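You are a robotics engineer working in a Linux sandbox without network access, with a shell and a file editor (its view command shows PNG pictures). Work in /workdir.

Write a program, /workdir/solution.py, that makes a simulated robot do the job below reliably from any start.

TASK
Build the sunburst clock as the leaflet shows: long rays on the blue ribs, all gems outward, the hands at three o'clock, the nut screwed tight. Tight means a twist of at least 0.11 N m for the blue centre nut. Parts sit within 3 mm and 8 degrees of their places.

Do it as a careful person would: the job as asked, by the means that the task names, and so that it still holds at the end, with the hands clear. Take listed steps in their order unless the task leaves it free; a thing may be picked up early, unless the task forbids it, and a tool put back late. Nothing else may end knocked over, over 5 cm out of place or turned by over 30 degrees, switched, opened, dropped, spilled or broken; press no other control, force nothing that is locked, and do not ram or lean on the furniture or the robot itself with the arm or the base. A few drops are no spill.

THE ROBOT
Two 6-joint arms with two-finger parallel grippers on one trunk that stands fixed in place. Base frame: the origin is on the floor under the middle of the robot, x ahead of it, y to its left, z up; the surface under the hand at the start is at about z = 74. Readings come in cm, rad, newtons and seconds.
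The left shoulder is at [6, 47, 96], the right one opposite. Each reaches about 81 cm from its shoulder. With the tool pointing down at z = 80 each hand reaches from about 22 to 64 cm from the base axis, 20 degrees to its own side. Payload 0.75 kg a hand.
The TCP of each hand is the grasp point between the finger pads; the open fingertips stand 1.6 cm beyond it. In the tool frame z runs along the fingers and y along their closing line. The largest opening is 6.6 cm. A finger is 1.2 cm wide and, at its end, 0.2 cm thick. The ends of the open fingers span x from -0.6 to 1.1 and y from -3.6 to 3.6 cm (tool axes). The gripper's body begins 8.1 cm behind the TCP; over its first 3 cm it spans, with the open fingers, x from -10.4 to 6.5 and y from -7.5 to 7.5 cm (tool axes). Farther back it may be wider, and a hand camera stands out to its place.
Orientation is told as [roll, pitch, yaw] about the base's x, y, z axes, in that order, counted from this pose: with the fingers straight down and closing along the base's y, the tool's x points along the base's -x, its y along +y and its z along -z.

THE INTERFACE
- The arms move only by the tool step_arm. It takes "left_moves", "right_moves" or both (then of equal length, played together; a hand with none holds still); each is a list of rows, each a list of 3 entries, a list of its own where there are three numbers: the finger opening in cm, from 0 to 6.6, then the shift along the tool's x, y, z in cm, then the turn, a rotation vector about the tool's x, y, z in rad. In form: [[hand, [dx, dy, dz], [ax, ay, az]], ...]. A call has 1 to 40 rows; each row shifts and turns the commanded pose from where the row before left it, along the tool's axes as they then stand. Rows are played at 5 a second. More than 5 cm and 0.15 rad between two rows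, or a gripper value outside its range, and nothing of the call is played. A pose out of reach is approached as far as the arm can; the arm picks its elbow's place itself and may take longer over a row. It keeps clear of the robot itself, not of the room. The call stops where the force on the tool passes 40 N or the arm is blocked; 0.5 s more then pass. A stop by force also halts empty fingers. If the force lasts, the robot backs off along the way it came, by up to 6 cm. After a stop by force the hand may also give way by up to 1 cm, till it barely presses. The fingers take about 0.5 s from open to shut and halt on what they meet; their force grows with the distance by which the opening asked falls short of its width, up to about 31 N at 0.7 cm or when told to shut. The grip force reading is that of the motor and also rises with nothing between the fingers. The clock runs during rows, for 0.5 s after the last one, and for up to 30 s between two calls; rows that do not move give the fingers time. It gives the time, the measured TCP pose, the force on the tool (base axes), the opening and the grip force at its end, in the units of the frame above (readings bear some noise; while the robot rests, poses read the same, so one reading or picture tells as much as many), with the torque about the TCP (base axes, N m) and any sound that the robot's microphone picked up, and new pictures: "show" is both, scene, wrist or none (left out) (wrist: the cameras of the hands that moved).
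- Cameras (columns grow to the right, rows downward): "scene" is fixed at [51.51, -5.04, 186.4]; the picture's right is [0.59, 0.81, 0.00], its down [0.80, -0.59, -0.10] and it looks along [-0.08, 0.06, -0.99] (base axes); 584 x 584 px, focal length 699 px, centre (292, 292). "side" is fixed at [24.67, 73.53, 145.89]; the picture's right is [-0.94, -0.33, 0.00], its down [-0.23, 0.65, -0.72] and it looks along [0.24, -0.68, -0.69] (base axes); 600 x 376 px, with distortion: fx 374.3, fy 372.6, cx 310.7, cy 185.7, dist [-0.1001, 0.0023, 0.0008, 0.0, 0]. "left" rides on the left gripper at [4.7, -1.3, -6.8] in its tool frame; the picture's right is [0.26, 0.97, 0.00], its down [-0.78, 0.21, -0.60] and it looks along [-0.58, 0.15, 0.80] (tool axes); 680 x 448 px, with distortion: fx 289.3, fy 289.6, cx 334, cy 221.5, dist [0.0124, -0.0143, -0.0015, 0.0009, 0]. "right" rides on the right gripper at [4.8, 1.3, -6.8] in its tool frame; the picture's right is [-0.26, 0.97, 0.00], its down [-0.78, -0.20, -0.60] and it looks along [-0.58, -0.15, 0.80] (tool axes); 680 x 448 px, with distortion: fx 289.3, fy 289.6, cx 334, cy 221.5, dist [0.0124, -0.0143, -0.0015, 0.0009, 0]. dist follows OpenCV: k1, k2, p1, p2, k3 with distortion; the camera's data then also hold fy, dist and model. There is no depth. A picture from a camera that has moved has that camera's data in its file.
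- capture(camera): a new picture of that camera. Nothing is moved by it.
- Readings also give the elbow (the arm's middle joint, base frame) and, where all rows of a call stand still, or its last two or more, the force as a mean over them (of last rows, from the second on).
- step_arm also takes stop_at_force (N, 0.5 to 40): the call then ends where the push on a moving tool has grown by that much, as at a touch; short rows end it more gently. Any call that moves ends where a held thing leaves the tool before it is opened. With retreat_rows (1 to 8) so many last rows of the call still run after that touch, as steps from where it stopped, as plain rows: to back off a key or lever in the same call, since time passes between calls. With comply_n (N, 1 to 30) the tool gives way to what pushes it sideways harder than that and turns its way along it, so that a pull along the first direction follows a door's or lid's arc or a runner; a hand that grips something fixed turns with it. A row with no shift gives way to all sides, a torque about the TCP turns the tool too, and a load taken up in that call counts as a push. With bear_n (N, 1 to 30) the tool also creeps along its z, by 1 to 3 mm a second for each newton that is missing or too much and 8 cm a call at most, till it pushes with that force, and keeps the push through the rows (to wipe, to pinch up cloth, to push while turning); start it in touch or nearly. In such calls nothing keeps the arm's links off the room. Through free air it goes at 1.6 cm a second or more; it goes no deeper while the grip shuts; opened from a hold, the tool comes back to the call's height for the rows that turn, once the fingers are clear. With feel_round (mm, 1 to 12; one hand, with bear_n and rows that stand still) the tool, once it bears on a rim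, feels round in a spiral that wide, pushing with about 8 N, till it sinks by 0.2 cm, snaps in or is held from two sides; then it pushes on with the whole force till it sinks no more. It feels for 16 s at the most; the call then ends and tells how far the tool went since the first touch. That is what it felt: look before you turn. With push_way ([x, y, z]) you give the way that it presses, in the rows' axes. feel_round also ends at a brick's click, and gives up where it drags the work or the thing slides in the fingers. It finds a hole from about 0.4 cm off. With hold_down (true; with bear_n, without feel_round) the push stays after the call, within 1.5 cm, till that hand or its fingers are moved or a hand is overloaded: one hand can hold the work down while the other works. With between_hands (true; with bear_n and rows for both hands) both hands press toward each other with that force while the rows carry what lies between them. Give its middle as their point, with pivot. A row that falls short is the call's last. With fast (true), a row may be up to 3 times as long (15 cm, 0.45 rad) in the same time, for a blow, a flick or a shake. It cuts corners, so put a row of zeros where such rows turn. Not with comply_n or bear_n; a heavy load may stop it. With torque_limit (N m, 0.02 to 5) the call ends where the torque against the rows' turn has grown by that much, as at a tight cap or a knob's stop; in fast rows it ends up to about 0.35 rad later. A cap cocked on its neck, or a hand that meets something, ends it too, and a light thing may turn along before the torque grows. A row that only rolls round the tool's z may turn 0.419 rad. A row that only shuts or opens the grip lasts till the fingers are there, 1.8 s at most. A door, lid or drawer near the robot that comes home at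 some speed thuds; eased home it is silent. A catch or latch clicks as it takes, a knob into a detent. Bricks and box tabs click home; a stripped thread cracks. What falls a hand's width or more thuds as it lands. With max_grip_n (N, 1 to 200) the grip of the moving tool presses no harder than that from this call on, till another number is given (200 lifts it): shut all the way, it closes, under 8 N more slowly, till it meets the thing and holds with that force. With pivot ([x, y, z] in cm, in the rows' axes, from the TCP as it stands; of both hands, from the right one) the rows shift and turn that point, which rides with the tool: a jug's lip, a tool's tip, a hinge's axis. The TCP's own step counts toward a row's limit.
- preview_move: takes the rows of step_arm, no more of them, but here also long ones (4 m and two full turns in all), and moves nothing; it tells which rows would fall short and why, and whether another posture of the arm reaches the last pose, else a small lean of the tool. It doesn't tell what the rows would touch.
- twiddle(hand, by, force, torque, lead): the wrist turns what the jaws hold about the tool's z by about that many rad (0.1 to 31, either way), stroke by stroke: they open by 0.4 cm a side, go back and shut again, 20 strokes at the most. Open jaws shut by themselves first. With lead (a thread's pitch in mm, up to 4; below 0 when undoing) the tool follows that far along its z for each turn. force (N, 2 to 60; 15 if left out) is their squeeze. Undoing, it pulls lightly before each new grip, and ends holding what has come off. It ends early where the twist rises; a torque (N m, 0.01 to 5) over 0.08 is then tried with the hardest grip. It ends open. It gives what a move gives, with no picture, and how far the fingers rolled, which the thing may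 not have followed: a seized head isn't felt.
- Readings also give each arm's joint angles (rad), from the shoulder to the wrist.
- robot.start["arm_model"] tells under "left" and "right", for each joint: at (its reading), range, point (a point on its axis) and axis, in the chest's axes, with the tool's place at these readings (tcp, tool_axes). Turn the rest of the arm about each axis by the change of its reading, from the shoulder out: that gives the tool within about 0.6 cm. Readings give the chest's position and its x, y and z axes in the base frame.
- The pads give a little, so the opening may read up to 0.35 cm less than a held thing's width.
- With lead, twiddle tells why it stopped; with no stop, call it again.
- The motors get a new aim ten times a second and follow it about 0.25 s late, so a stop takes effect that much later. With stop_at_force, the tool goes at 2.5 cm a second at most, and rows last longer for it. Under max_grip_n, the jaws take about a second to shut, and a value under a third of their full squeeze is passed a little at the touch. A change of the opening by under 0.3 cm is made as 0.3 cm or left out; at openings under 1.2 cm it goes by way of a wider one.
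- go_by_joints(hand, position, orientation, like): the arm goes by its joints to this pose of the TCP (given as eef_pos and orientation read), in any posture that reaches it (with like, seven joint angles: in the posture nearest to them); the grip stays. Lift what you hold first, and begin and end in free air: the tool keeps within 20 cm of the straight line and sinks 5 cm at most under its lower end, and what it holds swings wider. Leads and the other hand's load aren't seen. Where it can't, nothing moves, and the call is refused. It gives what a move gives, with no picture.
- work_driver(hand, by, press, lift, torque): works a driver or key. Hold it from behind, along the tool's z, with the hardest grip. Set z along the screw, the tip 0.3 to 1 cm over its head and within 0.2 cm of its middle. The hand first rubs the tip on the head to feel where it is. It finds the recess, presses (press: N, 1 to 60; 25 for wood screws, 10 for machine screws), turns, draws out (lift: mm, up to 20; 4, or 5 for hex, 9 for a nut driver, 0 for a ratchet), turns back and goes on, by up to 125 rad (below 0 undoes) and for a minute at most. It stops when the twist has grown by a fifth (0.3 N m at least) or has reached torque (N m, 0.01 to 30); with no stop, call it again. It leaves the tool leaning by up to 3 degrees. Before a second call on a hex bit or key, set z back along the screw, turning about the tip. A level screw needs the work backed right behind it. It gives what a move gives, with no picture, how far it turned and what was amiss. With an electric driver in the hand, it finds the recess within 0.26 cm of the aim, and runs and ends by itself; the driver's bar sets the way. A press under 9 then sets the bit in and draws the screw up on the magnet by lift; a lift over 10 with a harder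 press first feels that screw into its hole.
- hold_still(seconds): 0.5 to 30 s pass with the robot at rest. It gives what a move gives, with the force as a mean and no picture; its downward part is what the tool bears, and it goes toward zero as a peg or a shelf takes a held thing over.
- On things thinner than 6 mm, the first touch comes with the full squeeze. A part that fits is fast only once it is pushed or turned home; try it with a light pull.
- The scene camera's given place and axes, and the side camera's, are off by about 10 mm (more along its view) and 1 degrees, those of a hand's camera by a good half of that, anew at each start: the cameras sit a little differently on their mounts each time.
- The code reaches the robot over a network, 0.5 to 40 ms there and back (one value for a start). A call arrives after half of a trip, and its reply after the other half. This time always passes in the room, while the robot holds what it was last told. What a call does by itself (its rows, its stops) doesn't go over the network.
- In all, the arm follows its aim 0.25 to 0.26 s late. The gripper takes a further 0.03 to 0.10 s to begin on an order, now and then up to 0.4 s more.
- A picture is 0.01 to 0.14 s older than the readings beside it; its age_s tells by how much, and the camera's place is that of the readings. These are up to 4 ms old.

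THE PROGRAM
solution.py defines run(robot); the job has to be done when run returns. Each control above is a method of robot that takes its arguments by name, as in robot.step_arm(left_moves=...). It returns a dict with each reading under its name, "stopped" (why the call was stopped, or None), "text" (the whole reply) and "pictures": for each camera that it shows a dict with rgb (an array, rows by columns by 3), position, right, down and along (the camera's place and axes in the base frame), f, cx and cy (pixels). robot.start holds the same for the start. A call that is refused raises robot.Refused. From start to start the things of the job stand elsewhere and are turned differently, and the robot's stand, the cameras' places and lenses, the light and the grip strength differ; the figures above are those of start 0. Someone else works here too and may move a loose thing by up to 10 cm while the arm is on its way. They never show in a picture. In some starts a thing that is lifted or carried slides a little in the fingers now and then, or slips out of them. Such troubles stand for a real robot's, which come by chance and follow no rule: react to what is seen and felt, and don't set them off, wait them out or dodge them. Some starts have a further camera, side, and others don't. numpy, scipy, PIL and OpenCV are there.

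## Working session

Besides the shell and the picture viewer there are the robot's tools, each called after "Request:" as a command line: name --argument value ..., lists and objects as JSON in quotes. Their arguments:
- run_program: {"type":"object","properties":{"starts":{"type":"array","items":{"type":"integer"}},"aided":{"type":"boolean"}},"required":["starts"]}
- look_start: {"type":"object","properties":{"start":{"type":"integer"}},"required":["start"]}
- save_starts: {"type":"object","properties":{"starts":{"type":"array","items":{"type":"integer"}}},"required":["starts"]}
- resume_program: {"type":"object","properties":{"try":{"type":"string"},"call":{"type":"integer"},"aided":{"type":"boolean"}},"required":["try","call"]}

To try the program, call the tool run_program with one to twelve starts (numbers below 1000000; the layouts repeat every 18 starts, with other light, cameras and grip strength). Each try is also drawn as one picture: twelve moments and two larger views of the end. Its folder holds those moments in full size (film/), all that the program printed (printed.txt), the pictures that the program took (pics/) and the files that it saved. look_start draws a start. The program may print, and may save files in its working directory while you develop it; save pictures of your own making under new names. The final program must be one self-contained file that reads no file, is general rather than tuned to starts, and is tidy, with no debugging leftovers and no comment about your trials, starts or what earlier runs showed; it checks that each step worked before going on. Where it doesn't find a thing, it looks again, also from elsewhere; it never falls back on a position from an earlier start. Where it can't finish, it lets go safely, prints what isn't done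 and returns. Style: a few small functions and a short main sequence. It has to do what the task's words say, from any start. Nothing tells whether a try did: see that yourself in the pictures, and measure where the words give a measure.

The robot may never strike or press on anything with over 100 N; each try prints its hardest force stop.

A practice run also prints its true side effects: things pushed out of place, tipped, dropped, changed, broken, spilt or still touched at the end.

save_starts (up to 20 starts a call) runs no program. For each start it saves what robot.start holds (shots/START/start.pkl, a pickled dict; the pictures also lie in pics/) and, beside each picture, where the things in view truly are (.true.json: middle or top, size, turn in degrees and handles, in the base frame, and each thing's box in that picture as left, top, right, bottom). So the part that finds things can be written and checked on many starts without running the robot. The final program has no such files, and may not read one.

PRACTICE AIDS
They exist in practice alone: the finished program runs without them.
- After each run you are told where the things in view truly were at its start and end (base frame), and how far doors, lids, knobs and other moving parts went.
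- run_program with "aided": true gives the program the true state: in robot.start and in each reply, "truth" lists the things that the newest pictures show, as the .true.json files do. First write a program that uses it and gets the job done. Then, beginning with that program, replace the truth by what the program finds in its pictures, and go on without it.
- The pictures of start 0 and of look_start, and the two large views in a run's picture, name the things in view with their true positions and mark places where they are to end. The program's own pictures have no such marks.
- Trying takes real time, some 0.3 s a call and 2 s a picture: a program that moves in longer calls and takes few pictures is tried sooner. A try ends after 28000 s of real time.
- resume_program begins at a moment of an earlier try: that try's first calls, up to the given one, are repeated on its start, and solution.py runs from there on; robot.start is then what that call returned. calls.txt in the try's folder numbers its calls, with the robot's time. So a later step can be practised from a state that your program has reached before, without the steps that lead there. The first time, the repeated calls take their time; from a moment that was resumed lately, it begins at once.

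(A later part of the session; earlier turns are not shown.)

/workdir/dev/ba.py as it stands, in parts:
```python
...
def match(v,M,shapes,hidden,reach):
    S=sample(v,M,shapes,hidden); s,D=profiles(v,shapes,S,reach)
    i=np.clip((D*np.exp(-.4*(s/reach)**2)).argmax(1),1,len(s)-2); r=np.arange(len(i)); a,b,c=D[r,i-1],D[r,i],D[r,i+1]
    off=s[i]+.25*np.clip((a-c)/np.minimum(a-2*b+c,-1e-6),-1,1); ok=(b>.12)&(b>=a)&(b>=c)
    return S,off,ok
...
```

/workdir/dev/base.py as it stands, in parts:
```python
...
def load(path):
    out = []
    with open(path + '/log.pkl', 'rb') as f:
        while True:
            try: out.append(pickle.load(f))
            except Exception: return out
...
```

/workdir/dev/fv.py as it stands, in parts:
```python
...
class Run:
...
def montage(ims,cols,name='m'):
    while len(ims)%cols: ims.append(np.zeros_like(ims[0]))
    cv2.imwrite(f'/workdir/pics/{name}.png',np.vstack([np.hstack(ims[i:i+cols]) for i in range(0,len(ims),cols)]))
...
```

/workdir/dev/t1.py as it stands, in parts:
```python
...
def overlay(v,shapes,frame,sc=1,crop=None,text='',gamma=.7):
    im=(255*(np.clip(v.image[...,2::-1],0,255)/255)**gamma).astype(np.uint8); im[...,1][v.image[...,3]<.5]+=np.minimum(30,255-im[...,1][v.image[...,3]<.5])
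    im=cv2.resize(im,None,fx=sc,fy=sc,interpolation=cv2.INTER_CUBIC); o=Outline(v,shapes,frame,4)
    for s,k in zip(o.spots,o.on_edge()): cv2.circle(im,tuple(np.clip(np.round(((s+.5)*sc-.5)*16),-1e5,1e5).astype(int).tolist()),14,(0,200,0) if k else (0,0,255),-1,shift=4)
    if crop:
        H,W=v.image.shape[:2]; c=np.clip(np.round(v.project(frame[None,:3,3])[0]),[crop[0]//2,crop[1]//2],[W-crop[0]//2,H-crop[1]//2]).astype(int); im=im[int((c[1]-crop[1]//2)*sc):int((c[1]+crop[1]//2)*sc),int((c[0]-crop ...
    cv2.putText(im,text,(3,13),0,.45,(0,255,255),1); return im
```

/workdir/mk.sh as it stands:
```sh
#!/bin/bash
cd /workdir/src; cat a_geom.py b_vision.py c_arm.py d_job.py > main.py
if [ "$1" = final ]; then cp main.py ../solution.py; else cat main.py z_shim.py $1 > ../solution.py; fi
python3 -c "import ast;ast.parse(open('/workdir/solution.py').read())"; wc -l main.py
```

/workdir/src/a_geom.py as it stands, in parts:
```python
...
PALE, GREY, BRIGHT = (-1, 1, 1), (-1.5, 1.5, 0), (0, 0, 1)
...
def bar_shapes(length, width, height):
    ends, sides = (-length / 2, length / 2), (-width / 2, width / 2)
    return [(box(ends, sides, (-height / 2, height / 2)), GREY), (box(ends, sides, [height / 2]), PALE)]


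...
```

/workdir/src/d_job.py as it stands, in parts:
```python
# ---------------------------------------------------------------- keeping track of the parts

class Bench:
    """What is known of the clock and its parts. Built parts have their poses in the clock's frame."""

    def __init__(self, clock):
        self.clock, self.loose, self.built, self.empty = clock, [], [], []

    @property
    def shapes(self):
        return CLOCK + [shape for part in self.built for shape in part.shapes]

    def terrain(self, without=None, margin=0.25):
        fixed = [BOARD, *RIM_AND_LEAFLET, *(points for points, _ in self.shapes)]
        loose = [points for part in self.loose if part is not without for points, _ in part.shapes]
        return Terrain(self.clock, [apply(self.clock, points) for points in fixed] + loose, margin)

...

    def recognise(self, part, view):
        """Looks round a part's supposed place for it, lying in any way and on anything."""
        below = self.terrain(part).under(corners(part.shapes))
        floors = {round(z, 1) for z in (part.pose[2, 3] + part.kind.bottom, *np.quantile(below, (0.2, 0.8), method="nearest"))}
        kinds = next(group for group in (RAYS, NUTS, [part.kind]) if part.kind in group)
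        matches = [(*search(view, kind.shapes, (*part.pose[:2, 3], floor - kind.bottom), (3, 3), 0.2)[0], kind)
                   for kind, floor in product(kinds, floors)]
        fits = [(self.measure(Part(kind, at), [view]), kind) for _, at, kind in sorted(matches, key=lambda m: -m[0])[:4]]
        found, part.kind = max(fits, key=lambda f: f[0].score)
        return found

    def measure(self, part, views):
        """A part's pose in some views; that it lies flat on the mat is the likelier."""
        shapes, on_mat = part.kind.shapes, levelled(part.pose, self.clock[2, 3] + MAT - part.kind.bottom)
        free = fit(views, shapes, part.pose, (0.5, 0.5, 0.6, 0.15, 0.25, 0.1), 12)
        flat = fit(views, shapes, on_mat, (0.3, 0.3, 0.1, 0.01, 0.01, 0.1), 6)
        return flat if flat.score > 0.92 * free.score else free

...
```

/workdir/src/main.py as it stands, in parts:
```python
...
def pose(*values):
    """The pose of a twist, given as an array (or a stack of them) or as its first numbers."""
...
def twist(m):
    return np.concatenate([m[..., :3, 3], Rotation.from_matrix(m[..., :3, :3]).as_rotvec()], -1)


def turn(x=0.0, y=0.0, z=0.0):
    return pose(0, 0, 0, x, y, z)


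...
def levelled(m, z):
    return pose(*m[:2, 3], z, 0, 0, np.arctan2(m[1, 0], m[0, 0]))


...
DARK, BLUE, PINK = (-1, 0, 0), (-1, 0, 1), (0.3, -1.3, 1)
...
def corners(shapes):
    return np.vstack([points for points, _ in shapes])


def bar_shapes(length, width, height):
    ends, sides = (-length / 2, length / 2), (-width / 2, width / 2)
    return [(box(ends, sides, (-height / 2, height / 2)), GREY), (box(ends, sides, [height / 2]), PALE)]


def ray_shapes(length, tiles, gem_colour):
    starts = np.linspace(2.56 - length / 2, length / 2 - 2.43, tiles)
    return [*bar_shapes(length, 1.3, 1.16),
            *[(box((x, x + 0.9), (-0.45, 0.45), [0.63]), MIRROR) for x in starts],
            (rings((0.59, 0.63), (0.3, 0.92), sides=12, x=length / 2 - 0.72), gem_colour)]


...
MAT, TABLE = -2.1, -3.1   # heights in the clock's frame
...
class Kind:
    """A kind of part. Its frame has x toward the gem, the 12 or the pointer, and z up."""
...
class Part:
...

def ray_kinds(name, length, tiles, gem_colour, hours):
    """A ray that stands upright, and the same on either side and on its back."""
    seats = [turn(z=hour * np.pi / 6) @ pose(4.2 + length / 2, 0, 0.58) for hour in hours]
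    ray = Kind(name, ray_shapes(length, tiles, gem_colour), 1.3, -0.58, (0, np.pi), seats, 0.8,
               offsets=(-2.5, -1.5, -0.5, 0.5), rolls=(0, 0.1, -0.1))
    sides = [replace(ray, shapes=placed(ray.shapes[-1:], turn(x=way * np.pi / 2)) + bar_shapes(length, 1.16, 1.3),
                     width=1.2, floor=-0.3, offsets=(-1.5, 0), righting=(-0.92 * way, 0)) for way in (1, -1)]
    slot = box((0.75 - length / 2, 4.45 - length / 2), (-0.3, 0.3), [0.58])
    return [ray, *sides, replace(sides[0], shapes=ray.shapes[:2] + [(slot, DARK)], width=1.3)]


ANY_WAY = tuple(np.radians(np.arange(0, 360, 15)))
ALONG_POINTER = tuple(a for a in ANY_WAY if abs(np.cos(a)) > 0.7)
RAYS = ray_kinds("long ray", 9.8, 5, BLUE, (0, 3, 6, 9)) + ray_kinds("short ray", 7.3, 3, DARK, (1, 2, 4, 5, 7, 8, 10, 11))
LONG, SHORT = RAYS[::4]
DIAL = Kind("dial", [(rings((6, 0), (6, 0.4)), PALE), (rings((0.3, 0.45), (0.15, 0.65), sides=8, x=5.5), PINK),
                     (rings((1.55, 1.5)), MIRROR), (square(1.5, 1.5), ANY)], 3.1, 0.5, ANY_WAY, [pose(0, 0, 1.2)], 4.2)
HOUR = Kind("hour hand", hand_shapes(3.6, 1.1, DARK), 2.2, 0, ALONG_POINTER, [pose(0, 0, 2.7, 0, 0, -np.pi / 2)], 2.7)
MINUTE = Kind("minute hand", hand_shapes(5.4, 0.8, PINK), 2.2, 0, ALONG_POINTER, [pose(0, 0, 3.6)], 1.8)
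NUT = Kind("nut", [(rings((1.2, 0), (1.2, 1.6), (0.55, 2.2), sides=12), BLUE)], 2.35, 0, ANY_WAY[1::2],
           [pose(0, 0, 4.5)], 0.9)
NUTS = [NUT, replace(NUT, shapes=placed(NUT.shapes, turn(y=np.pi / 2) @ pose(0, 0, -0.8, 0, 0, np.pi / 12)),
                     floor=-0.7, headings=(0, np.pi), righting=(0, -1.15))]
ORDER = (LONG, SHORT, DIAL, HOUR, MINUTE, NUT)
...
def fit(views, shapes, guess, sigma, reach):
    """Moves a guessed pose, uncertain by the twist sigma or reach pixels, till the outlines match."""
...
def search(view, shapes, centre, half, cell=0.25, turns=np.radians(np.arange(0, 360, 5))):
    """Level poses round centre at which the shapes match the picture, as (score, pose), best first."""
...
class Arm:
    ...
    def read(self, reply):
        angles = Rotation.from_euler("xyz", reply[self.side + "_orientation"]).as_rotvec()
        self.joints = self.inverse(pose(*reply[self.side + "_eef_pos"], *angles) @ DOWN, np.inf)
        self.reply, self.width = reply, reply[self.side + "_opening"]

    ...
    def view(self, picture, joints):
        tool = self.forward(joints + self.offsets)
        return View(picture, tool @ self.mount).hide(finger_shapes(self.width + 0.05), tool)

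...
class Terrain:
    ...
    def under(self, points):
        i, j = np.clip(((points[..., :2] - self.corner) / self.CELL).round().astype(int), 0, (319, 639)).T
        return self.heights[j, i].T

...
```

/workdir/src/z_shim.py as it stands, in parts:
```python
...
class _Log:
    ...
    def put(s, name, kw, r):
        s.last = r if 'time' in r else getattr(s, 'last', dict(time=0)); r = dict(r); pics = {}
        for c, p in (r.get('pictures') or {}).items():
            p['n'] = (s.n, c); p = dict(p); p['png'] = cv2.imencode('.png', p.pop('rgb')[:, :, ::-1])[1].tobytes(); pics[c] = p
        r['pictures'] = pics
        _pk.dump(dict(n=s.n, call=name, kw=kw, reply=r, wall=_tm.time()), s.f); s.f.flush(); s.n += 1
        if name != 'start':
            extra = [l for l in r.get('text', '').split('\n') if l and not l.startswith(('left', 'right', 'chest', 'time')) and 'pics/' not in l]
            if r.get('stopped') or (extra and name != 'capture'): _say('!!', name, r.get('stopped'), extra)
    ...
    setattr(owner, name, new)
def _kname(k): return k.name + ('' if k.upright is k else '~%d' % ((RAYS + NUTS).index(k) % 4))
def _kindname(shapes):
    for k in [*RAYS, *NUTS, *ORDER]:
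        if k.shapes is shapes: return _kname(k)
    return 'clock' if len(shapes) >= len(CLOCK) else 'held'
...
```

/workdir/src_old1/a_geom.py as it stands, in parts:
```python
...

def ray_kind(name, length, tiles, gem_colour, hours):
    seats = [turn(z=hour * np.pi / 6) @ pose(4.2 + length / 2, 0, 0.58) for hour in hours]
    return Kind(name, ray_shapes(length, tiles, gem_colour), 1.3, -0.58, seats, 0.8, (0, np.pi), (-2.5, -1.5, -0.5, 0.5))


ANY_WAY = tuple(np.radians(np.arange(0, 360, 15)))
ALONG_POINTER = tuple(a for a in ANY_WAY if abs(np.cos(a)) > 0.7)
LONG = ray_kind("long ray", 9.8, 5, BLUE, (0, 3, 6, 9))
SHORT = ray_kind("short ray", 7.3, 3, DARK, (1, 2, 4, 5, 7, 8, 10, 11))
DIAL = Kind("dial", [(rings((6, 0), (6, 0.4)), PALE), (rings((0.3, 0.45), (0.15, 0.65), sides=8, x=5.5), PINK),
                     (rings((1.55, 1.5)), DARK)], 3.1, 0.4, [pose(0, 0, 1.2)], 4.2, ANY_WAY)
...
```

View /workdir/pics/m.png

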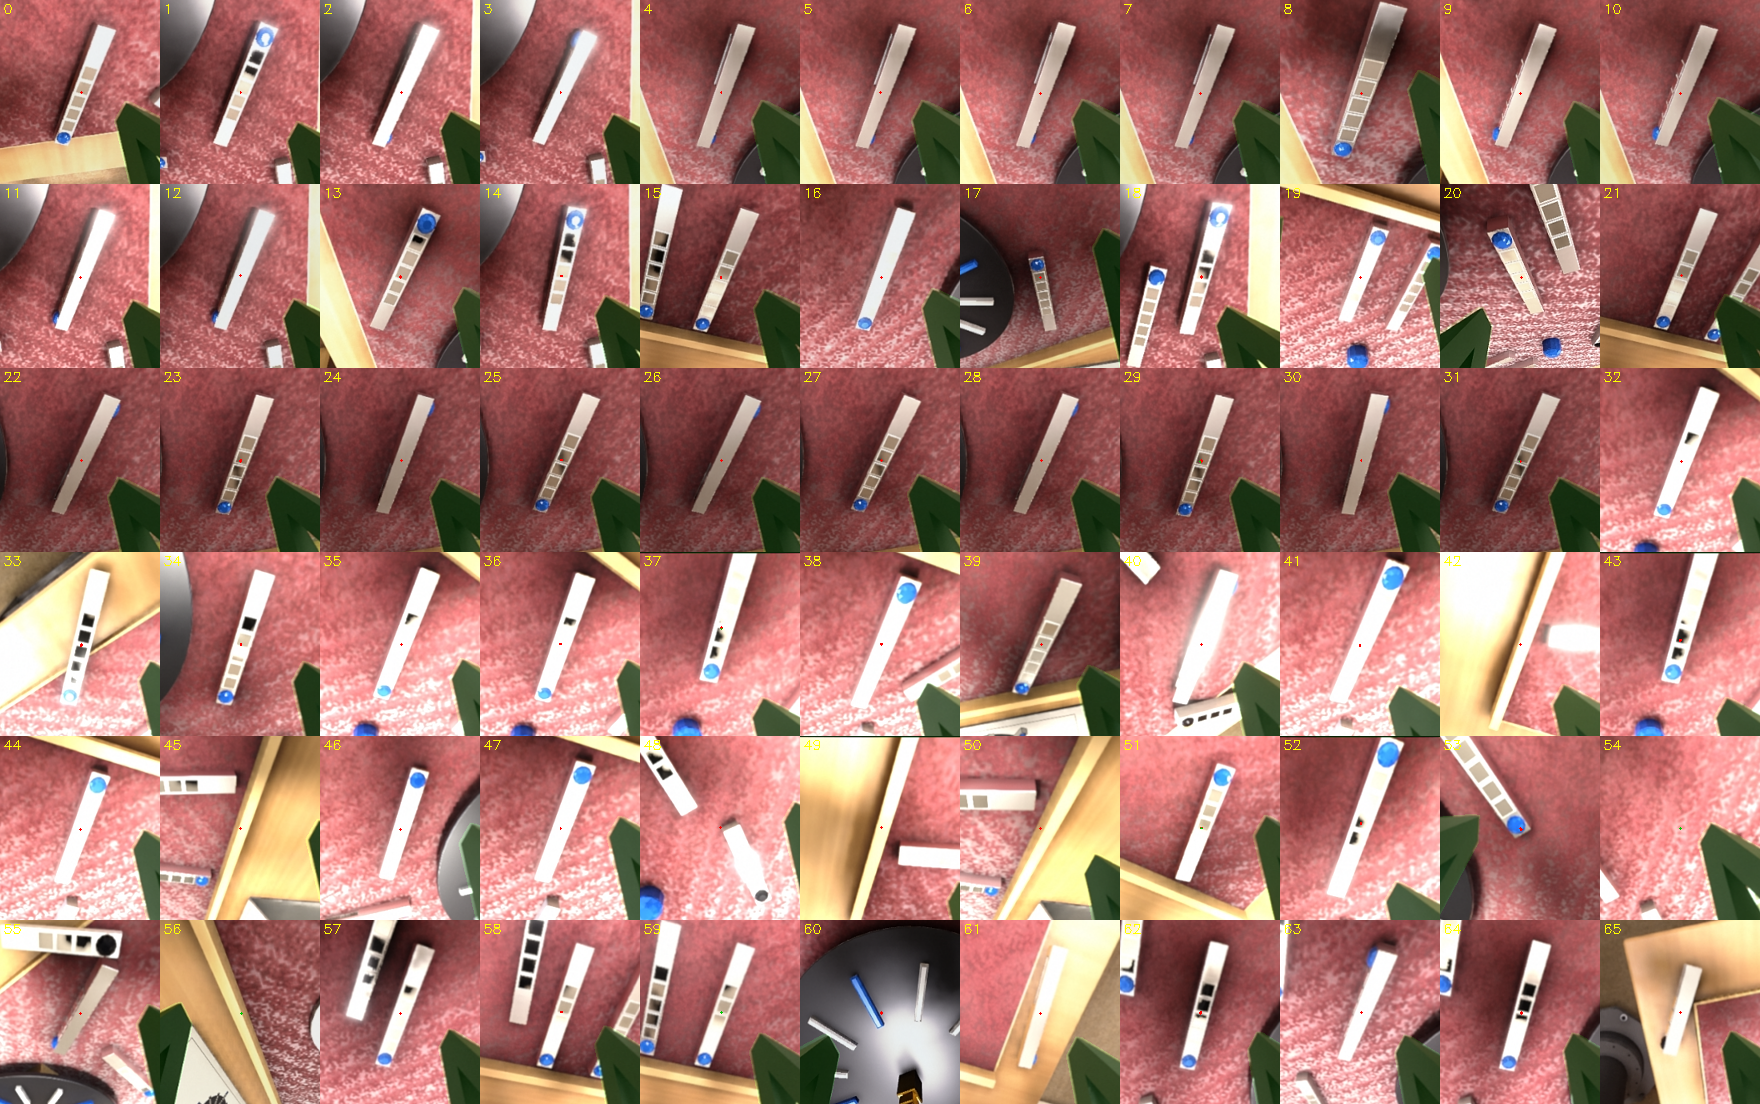

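```bash
cd /workdir/src; python3 - <<'EOF'
s=open('a_geom.py').read()
a=s.index('def ray_kinds('); b=s.index('ANY_WAY =')
s=s[:a]+'''def ray_kind(name, length, tiles, gem_colour, hours):
    seats = [turn(z=hour * np.pi / 6) @ pose(4.2 + length / 2, 0, 0.58) for hour in hours]
    return Kind(name, ray_shapes(length, tiles, gem_colour), 1.3, -0.58, (0, np.pi), seats, 0.8,
                offsets=(-2.5, -1.5, -0.5, 0.5), rolls=(0, 0.1, -0.1))


'''+s[b:]
a=s.index('RAYS = ray_kinds'); b=s.index('DIAL = Kind')
s=s[:a]+'''LONG = ray_kind("long ray", 9.8, 5, BLUE, (0, 3, 6, 9))
SHORT = ray_kind("short ray", 7.3, 3, DARK, (1, 2, 4, 5, 7, 8, 10, 11))
'''+s[b:]
a=s.index('NUTS = [NUT')
s=s[:a]+'''RAYS, ORDER = (LONG, SHORT), (LONG, SHORT, DIAL, HOUR, MINUTE, NUT)
FALLEN = {ray: replace(ray, shapes=bar_shapes(np.ptp(corners(ray.shapes)[:, 0]), 1.2, 1.3), width=1.2, floor=-0.3,
                       offsets=(0.0,), righting=(-1.0, 0)) for ray in RAYS}   # on its side, the gem toward -y


'''
open('a_geom.py','w').write(s)
s=open('d_job.py').read()
a=s.index('    def recognise('); b=s.index('    def measure(')
s=s[:a]+'''    def recognise(self, part, view):
        """Looks for a part round its supposed place, on whatever it may lie there."""
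        below = self.terrain(part).under(corners(part.shapes))
        floors = {round(z, 1) for z in (part.pose[2, 3] + part.kind.bottom, *np.quantile(below, (0.2, 0.8), method="nearest"))}
        fits = []
        for kind in RAYS if part.kind in RAYS else [part.kind]:
            _, at = max((search(view, kind.shapes, (*part.pose[:2, 3], floor - kind.bottom), (3, 3), 0.2)[0]
                         for floor in floors), key=lambda match: match[0])
            fits += [(self.measure(Part(kind, at @ turn(z=way)), [view]), kind) for way in (0, np.pi)[:1 + (kind in RAYS)]]
        found, part.kind = max(fits, key=lambda f: f[0].score)
        return found

'''+s[b:]
s=s.replace('''# ---------------------------------------------------------------- keeping track of the parts

''','''# ---------------------------------------------------------------- keeping track of the parts

def gem_showing(view, ray, at):
    """How clearly a view shows a ray's gem where a pose has it."""
    return fit([view], ray.shapes[-1:], at, (0.15, 0.08, 0.08, 0.01, 0.01, 0.01), 2).score


''')
open('d_job.py','w').write(s)
s=open('z_shim.py').read()
s=s.replace("[*RAYS, *NUTS, *ORDER]","[*ORDER, *FALLEN.values()]").replace("'~%d' % ((RAYS + NUTS).index(k) % 4)","'~'")
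s=s.replace("if l and not l.startswith(('left', 'right', 'chest', 'time'))","if l and not l.startswith(('left_', 'right_', 'chest', 'time', 'left joints', 'right joints'))")
open('z_shim.py','w').write(s)
EOF
cd ..; ./mk.sh; cd dev; cat > cls.py <<'EOF'
from fv import *
exec(open('/workdir/src/main.py').read())
D=pickle.load(open('/tmp/D.pkl','rb')); RR={}; ims=[]
for i in map(int,sys.argv[1:]):
    d=D[i]; r=RR.setdefault(d['run'],None) or Run(d['run']); RR[d['run']]=r; v=r.view(*d['views'][0]); b=Bench(d['clock']); p=Part(LONG,levelled(d['pose'],d['clock'][2,3]+MAT+.58)); b.loose=[p]
    f=b.recognise(p,v); g=gem_showing(v,p.kind,f.pose)
    print(i,p.kind.name[0],f'sup {f.support:.2f} gem {g:.0f} z {f.pose[2,3]-d["clock"][2,3]-MAT-.58:.2f} tilt {np.degrees(np.arccos(f.pose[2,2])):.0f}',end=' | ' if i%3<2 else '\n',flush=True)
EOF
(python3 cls.py $(seq 0 32) > /tmp/c1 &  python3 cls.py $(seq 33 65) > /tmp/c2; wait); cat /tmp/c1 /tmp/c2
```

```text
955 main.py
0 l sup 0.57 gem 3 z -0.59 tilt 8 | 1 l sup 0.90 gem 26 z -0.45 tilt 3 | 2 l sup 0.53 gem 0 z 0.07 tilt 15
3 l sup 0.39 gem 1 z -0.01 tilt 0 | 4 l sup 0.57 gem -6 z -0.01 tilt 0 | 5 l sup 0.56 gem -5 z -0.02 tilt 0
6 l sup 0.49 gem -5 z -0.06 tilt 0 | 7 l sup 0.53 gem -5 z -0.03 tilt 0 | 8 l sup 0.51 gem -6 z -0.31 tilt 9
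9 l sup 0.45 gem -5 z -0.02 tilt 0 | 10 l sup 0.57 gem -4 z -0.81 tilt 12 | 11 l sup 0.65 gem 1 z 0.31 tilt 18
12 l sup 0.55 gem 1 z -0.03 tilt 18 | 13 l sup 0.70 gem 34 z -0.12 tilt 0 | 14 l sup 0.95 gem 25 z -0.40 tilt 1
15 l sup 0.58 gem 23 z 0.06 tilt 4 | 16 l sup 0.81 gem 22 z -0.16 tilt 8 | 17 l sup 0.55 gem -8 z -0.04 tilt 0
18 l sup 0.72 gem 27 z -0.26 tilt 7 | 19 l sup 0.64 gem 26 z -0.01 tilt 0 | 20 l sup 0.62 gem 33 z -0.01 tilt 0
21 l sup 0.90 gem 22 z -0.09 tilt 4 | 22 l sup 0.60 gem -3 z -0.02 tilt 0 | 23 l sup 0.60 gem -4 z -0.56 tilt 6
24 l sup 0.53 gem -2 z -0.03 tilt 0 | 25 l sup 0.59 gem -2 z -0.07 tilt 0 | 26 l sup 0.52 gem -3 z -0.03 tilt 0
27 l sup 0.59 gem 22 z -0.03 tilt 0 | 28 l sup 0.54 gem -2 z -0.00 tilt 0 | 29 l sup 0.57 gem -4 z -0.60 tilt 5
30 l sup 0.74 gem -2 z -0.59 tilt 7 | 31 l sup 0.62 gem 21 z -0.03 tilt 0 | 32 l sup 0.65 gem 1 z -0.02 tilt 9
33 l sup 0.67 gem 12 z -0.03 tilt 1 | 34 l sup 0.67 gem 28 z -0.10 tilt 1 | 35 l sup 0.38 gem 22 z -0.02 tilt 1
36 l sup 0.66 gem 23 z 0.53 tilt 7 | 37 l sup 0.70 gem -0 z 0.14 tilt 9 | 38 l sup 0.77 gem 38 z -1.07 tilt 5
39 l sup 0.89 gem 21 z -0.51 tilt 7 | 40 l sup 0.31 gem -0 z 0.86 tilt 12 | 41 l sup 0.57 gem 45 z -0.00 tilt 0
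42 s sup 0.20 gem 1 z 0.03 tilt 0 | 43 l sup 0.65 gem 30 z -0.06 tilt 1 | 44 l sup 0.57 gem 27 z -0.59 tilt 8
45 l sup 0.21 gem 1 z 0.09 tilt 12 | 46 l sup 0.58 gem 34 z 0.00 tilt 0 | 47 l sup 0.86 gem 36 z 0.03 tilt 10
48 l sup 0.43 gem -1 z 0.60 tilt 27 | 49 l sup 0.46 gem -5 z -0.28 tilt 13 | 50 l sup 0.38 gem 9 z -0.85 tilt 13
51 l sup 0.76 gem 33 z -0.19 tilt 8 | 52 l sup 0.56 gem 49 z -0.01 tilt 1 | 53 l sup 0.46 gem -4 z -0.60 tilt 15
54 l sup 0.34 gem 3 z 0.66 tilt 6 | 55 l sup 0.42 gem -0 z -0.02 tilt 0 | 56 l sup 0.32 gem -4 z 0.13 tilt 6
57 l sup 0.69 gem 24 z -0.06 tilt 0 | 58 s sup 0.73 gem 12 z -0.07 tilt 0 | 59 l sup 0.64 gem 24 z -0.26 tilt 5
60 l sup 0.08 gem 10 z -0.03 tilt 13 | 61 l sup 0.62 gem 7 z -1.47 tilt 8 | 62 l sup 0.84 gem 23 z -0.05 tilt 0
63 l sup 0.50 gem -3 z -0.02 tilt 0 | 64 l sup 0.70 gem 24 z -0.00 tilt 0 | 65 l sup 0.37 gem -4 z -0.04 tilt 0
```

```bash
cd /workdir/dev; cat > cls2.py <<'EOF'
from fv import *
exec(open('/workdir/src/main.py').read())
np.set_printoptions(precision=2,suppress=True,linewidth=200)
D=pickle.load(open('/tmp/D.pkl','rb')); RR={}; ims=[]; _fit=fit
def fit(views,shapes,guess,sigma,reach):
    f=_fit(views,shapes,guess,sigma,reach)
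    if shapes is LONG.shapes: print('   ',twist(guess)[[0,1,2,5]],'->',twist(inv(guess)@f.pose),f'{f.support:.2f} {f.score:.0f}')
    return f
for i in map(int,sys.argv[1:]):
    d=D[i]; r=RR.setdefault(d['run'],None) or Run(d['run']); RR[d['run']]=r; v=r.view(*d['views'][0]); b=Bench(d['clock']); p=Part(LONG,levelled(d['pose'],d['clock'][2,3]+MAT+.58)); b.loose=[p]
    print(i); f=b.recognise(p,v); ims.append(overlay(v,p.kind.shapes,f.pose,2,(160,230),str(i),1))
montage(ims,5)
EOF
python3 cls2.py 0 8 23 25 29 32 38 58 1 44
```

```text
0
    [46.12 37.13 75.58  1.13] -> [ 0.01 -0.26  0.22 -0.21  0.09  0.03] 0.63 248
    [46.12 37.13 75.54  1.13] -> [ 0.14 -0.04 -0.06 -0.    0.    0.  ] 0.66 220
    [46.12 37.13 75.58 -2.01] -> [-0.21 -0.22 -0.63 -0.13  0.04 -0.01] 0.57 249
    [46.12 37.13 75.54 -2.01] -> [-0.01  0.03 -0.08  0.   -0.    0.  ] 0.53 205
8
    [32.59 10.96 75.58 -2.09] -> [ 0.26  0.13 -0.42  0.14  0.01  0.04] 0.59 301
    [32.59 10.96 75.54 -2.09] -> [ 0.18 -0.01 -0.17 -0.    0.01  0.05] 0.65 257
    [32.59 10.96 75.58  1.05] -> [-0.1  -0.09 -0.35 -0.11  0.01  0.04] 0.64 270
    [32.59 10.96 75.54  1.05] -> [ 0.    0.04 -0.14 -0.   -0.01  0.05] 0.53 241
23
    [48.75 14.41 75.58 -0.44] -> [ 0.37  0.23 -0.77  0.06 -0.02 -0.03] 0.91 226
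    [48.75 14.41 75.54 -0.44] -> [ 0.05  0.   -0.06 -0.    0.   -0.02] 0.62 212
    [48.75 14.41 75.58  2.71] -> [-0.12 -0.19 -0.64 -0.03  0.02 -0.03] 0.76 223
    [48.75 14.41 75.54  2.71] -> [ 0.04 -0.02 -0.14  0.   -0.   -0.02] 0.55 197
25
    [48.38 14.08 75.58 -0.52] -> [-0.03 -0.31  0.31 -0.24  0.08  0.  ] 0.44 192
    [48.38 14.08 75.54 -0.52] -> [ 0.13 -0.02 -0.05 -0.    0.   -0.03] 0.60 198
    [48.38 14.08 75.58  2.62] -> [-0.17 -0.16 -0.47 -0.04  0.03 -0.04] 0.79 230
    [48.38 14.08 75.54  2.62] -> [-0.02 -0.   -0.09  0.   -0.   -0.03] 0.58 197
29
    [48.41 14.46 75.58 -0.44] -> [ 0.26  0.21 -0.63  0.11  0.01 -0.02] 0.60 224
    [48.41 14.46 75.54 -0.44] -> [ 0.03 -0.04 -0.04 -0.    0.01 -0.01] 0.61 218
    [48.41 14.46 75.58  2.71] -> [ 0.01  0.09 -0.3   0.18  0.01 -0.02] 0.50 205
    [48.41 14.46 75.54  2.71] -> [ 0.07  0.01 -0.12  0.   -0.   -0.02] 0.59 207
32
    [59.59 32.81 75.88 -2.97] -> [ 0.08 -0.04  0.18  0.02  0.06  0.04] 0.97 243
    [59.59 32.81 75.92 -2.97] -> [ 0.1   0.01 -0.02  0.01  0.    0.04] 0.52 237
    [59.59 32.81 75.88  0.17] -> [-0.08 -0.04  0.03 -0.09  0.01  0.03] 0.83 232
    [59.59 32.81 75.92  0.17] -> [-0.07  0.   -0.02 -0.01  0.    0.03] 0.48 230
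38
    [58.35 24.41 75.88  0.  ] -> [-0.13 -0.18 -1.09 -0.12 -0.03  0.01] 0.81 233
    [58.35 24.41 75.92  0.  ] -> [ 0.03  0.19 -0.14  0.   -0.    0.01] 0.48 207
    [58.35 24.41 75.88  3.14] -> [ 0.19  0.1  -0.88  0.07 -0.01 -0.  ] 0.79 188
    [58.35 24.41 75.92  3.14] -> [-0.03 -0.19 -0.14 -0.    0.01  0.01] 0.48 174
58
    [53.44 18.38 75.58  0.  ] -> [ 0.13  0.13 -0.11  0.13  0.04 -0.  ] 0.67 269
    [53.44 18.38 75.55  0.  ] -> [ 0.14  0.08 -0.07  0.01  0.01  0.  ] 0.59 215
    [53.44 18.38 75.58  3.14] -> [-0.12 -0.18 -0.39 -0.06  0.04 -0.02] 0.60 244
    [53.44 18.38 75.55  3.14] -> [-0.04 -0.08 -0.09 -0.01  0.   -0.  ] 0.55 214
1
    [34.05 10.55 75.58 -2.09] -> [-0.03 -0.07 -0.53  0.05  0.02 -0.05] 0.77 271
    [34.05 10.55 75.54 -2.09] -> [ 0.06  0.   -0.11 -0.   -0.   -0.04] 0.74 255
    [34.05 10.55 75.58  1.05] -> [-0.15 -0.27  0.31 -0.23  0.14  0.01] 0.62 209
    [34.05 10.55 75.54  1.05] -> [ 0.01  0.01 -0.03  0.01  0.   -0.03] 0.57 192
44
    [58.51 24.6  75.88  0.  ] -> [-0.27 -0.2  -0.95 -0.13 -0.03  0.01] 0.69 181
    [58.51 24.6  75.92  0.  ] -> [-0.08  0.11 -0.06  0.    0.    0.02] 0.46 185
    [58.51 24.6  75.88  3.14] -> [ 0.13  0.11 -0.63  0.1   0.06  0.01] 0.60 184
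    [58.51 24.6  75.92  3.14] -> [ 0.05 -0.13 -0.07  0.    0.    0.01] 0.50 157
```

View /workdir/pics/m.png

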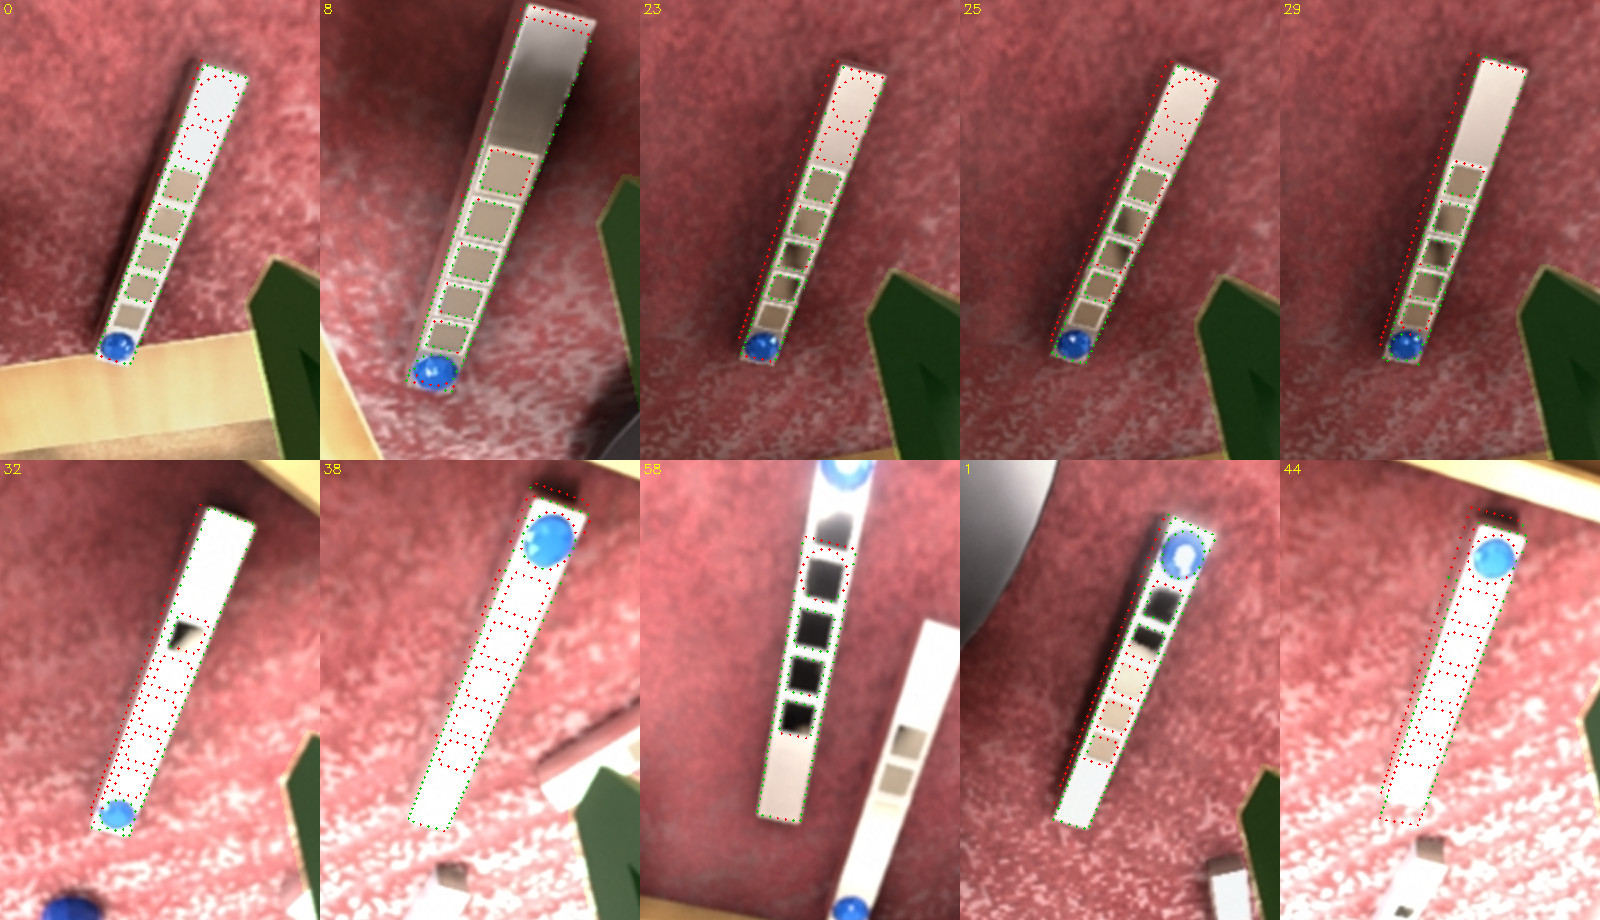

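```bash
cd /workdir/src; python3 - <<'EOF'
s=open('a_geom.py').read()
s=s.replace("(-height / 2, height / 2)), GREY)","(-height / 2, height / 2)), None)")
open('a_geom.py','w').write(s)
s=open('d_job.py').read()
s=s.replace("(0.15, 0.08, 0.08, 0.01, 0.01, 0.01), 2).score","(0.25, 0.08, 0.1, 0.01, 0.01, 0.01), 4).score")
s=s.replace('''        found, part.kind = max(fits, key=lambda f: f[0].score)
''','''        found, part.kind = max(fits, key=lambda f: f[0].score + (f[1] in RAYS and 3 * gem_showing(view, f[1], f[0].pose)))
''')
open('d_job.py','w').write(s)
EOF
cd ..; ./mk.sh; cd dev; (python3 cls.py $(seq 0 32) > /tmp/c1 &  python3 cls.py $(seq 33 65) > /tmp/c2; wait); cat /tmp/c1 /tmp/c2; grep adjust ../runs/013*/trace.txt | cut -c1-330
```

```text
955 main.py
0 l sup 1.00 gem 24 z -0.04 tilt 0 | 1 l sup 0.99 gem 27 z -0.09 tilt 0 | 2 l sup 0.65 gem 5 z -0.00 tilt 0
3 l sup 0.80 gem 7 z 0.01 tilt 0 | 4 l sup 0.69 gem -3 z -0.03 tilt 0 | 5 l sup 0.63 gem -3 z 0.02 tilt 0
6 l sup 0.66 gem -3 z -0.02 tilt 0 | 7 l sup 0.66 gem -4 z -0.03 tilt 0 | 8 l sup 0.90 gem 31 z 0.02 tilt 0
9 l sup 0.67 gem -3 z 0.02 tilt 0 | 10 l sup 0.68 gem -3 z -0.01 tilt 0 | 11 l sup 0.80 gem 4 z 0.02 tilt 0
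12 l sup 0.70 gem 5 z 0.00 tilt 0 | 13 l sup 1.00 gem 34 z -0.09 tilt 0 | 14 l sup 1.00 gem 27 z -0.06 tilt 0
15 l sup 0.88 gem 22 z 0.00 tilt 0 | 16 l sup 1.00 gem 22 z -0.01 tilt 0 | 17 s sup 0.83 gem 16 z -0.00 tilt 0
18 l sup 0.96 gem 27 z -0.05 tilt 0 | 19 l sup 1.00 gem 26 z -0.03 tilt 0 | 20 l sup 0.95 gem 33 z -0.02 tilt 0
21 l sup 0.87 gem 22 z -0.02 tilt 0 | 22 l sup 0.70 gem -2 z -0.01 tilt 0 | 23 l sup 0.91 gem 22 z -0.05 tilt 0
24 l sup 0.72 gem -2 z -0.03 tilt 0 | 25 l sup 0.91 gem 22 z -0.04 tilt 0 | 26 l sup 0.70 gem -2 z -0.01 tilt 0
27 l sup 0.90 gem 22 z -0.00 tilt 0 | 28 l sup 0.79 gem -2 z -0.02 tilt 0 | 29 l sup 0.90 gem 22 z -0.05 tilt 0
30 l sup 0.66 gem -1 z -0.03 tilt 0 | 31 l sup 0.92 gem 21 z -0.03 tilt 0 | 32 l sup 0.99 gem 25 z -0.01 tilt 0
33 l sup 0.81 gem 13 z -0.00 tilt 0 | 34 l sup 0.94 gem 28 z -0.05 tilt 0 | 35 l sup 0.91 gem 22 z 0.04 tilt 0
36 l sup 0.96 gem 23 z 0.02 tilt 0 | 37 l sup 1.00 gem 30 z -0.01 tilt 0 | 38 l sup 0.90 gem 39 z -1.10 tilt 2
39 l sup 0.90 gem 23 z 0.05 tilt 0 | 40 l sup 0.32 gem 7 z 0.97 tilt 12 | 41 l sup 0.84 gem 45 z -0.06 tilt 0
42 s sup 0.22 gem 3 z 0.82 tilt 7 | 43 l sup 0.99 gem 30 z -0.04 tilt 0 | 44 l sup 0.78 gem 27 z -0.79 tilt 3
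45 l sup 0.30 gem 22 z 0.32 tilt 9 | 46 l sup 0.93 gem 33 z 0.02 tilt 0 | 47 l sup 0.96 gem 36 z 0.04 tilt 0
48 s sup 0.67 gem 25 z 1.10 tilt 7 | 49 l sup 0.53 gem 0 z 0.02 tilt 0 | 50 s sup 0.56 gem 6 z -0.13 tilt 5
51 l sup 0.98 gem 33 z 0.04 tilt 0 | 52 l sup 0.81 gem 49 z 0.02 tilt 0 | 53 s sup 0.73 gem -2 z 0.01 tilt 0
54 s sup 0.46 gem 13 z -0.01 tilt 0 | 55 s sup 0.35 gem 46 z 0.58 tilt 3 | 56 l sup 0.79 gem -5 z 0.00 tilt 0
57 l sup 1.00 gem 25 z -0.04 tilt 0 | 58 s sup 0.73 gem 13 z -0.09 tilt 0 | 59 l sup 0.93 gem 25 z -0.06 tilt 0
60 l sup 0.13 gem 10 z 0.02 tilt 0 | 61 l sup 0.78 gem 7 z -1.18 tilt 6 | 62 l sup 0.99 gem 24 z -0.01 tilt 0
63 l sup 0.84 gem 6 z 0.01 tilt 0 | 64 l sup 0.98 gem 25 z -0.03 tilt 0 | 65 l sup 0.52 gem 6 z -0.03 tilt 0
../runs/013_start0/trace.txt:[32 66s] adjust [43.63 -1.3  77.08  0.    0.   -0.1 ] (array([-0.16,  0.05,  0.11,  1.17, -0.18,  2.81]), array([ 4.43, -1.62, -7.64])) (array([ 0.35,  0.02, -0.12, -0.35, -0.76,  2.27]), array([ 5.35,  0.76, -6.86]))
../runs/013_start0/trace.txt:[32 66s] adjust [43.61 -1.32 77.06  0.    0.   -0.03] (array([-0.19,  0.09,  0.09,  1.17, -0.18,  2.7 ]), array([ 4.42, -1.61, -7.64])) (array([ 0.36,  0.04, -0.11, -0.36, -0.74,  2.25]), array([ 5.36,  0.75, -6.87]))
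../runs/013_start13/trace.txt:[32 66s] adjust [43.08 -6.58 77.14  0.    0.   -0.24] (array([ 0.02,  0.08, -0.21, -0.47,  1.22,  1.78]), array([ 5.13, -1.62, -6.95])) (array([ 0.68,  0.15, -0.16, -2.12,  1.43,  3.05]), array([ 4.01,  0.96, -5.58]))
../runs/013_start13/trace.txt:[32 66s] adjust [43.09 -6.57 77.17  0.    0.   -0.22] (array([ 0.04,  0.04, -0.18, -0.49,  1.21,  1.81]), array([ 5.13, -1.64, -6.94])) (array([ 0.68,  0.14, -0.17, -2.12,  1.44,  3.04]), array([ 4.  ,  0.95, -5.58]))
../runs/013_start14/trace.txt:[32 65s] adjust [ 53.71 -11.36  77.43   0.     0.     0.24] (array([-0.23, -0.2 , -0.35,  0.57,  0.16, -0.55]), array([ 3.64, -1.14, -5.52])) (array([-0.26, -0.36,  0.14,  0.88, -0.7 , -3.18]), array([ 4.19,  1.19, -7.1 ]))
../runs/013_start14/trace.txt:[32 65s] adjust [ 53.71 -11.36  77.44   0.     0.     0.21] (array([-0.23, -0.23, -0.32,  0.57,  0.17, -0.53]), array([ 3.63, -1.14, -5.52])) (array([-0.27, -0.38,  0.16,  0.91, -0.7 , -3.19]), array([ 4.19,  1.18, -7.1 ]))
../runs/013_start3/trace.txt:[32 67s] adjust [49.41 -1.6  77.38  0.    0.   -0.44] (array([ 0.69, -0.26, -0.01, -1.75, -2.08, -0.19]), array([ 4.48, -1.34, -6.68])) (array([-1.  , -0.46,  0.17,  1.87, -1.64,  0.39]), array([ 4.16,  0.73, -6.59]))
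../runs/013_start3/trace.txt:[32 67s] adjust [49.41 -1.62 77.44  0.    0.   -0.51] (array([ 0.68, -0.33,  0.02, -1.77, -2.09, -0.11]), array([ 4.48, -1.34, -6.68])) (array([-1.  , -0.54,  0.19,  1.85, -1.59,  0.46]), array([ 4.15,  0.73, -6.58]))
../runs/013_start7/trace.txt:[32 67s] adjust [43.1  -6.54 77.07  0.    0.   -0.63] (array([-0.68,  0.05,  0.38,  1.74,  0.01,  7.11]), array([ 5.26, -1.05, -7.23])) (array([ 0.05,  0.06, -0.06, -0.32,  1.45, -3.36]), array([ 4.56,  1.31, -7.15]))
../runs/013_start7/trace.txt:[32 67s] adjust [43.1  -6.55 77.07  0.    0.   -0.65] (array([-0.68,  0.07,  0.35,  1.75,  0.02,  7.15]), array([ 5.24, -1.07, -7.23])) (array([ 0.04,  0.08, -0.11, -0.32,  1.5 , -3.33]), array([ 4.55,  1.29, -7.16]))
../runs/013_start8/trace.txt:[32 66s] adjust [43.54  3.49 77.03  0.    0.    0.09] (array([-0.06, -0.32,  0.41, -0.17, -0.75, -0.58]), array([ 4.65, -1.64, -7.8 ])) (array([ 0.24, -0.11,  0.26, -1.16, -0.24,  0.33]), array([ 5.34,  1.05, -7.97]))
../runs/013_start8/trace.txt:[32 66s] adjust [43.58  3.49 77.05  0.    0.    0.08] (array([-0.03, -0.3 ,  0.33, -0.17, -0.71, -0.55]), array([ 4.65, -1.63, -7.8 ])) (array([ 0.22, -0.11,  0.25, -1.17, -0.26,  0.34]), array([ 5.34,  1.04, -7.97]))
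```

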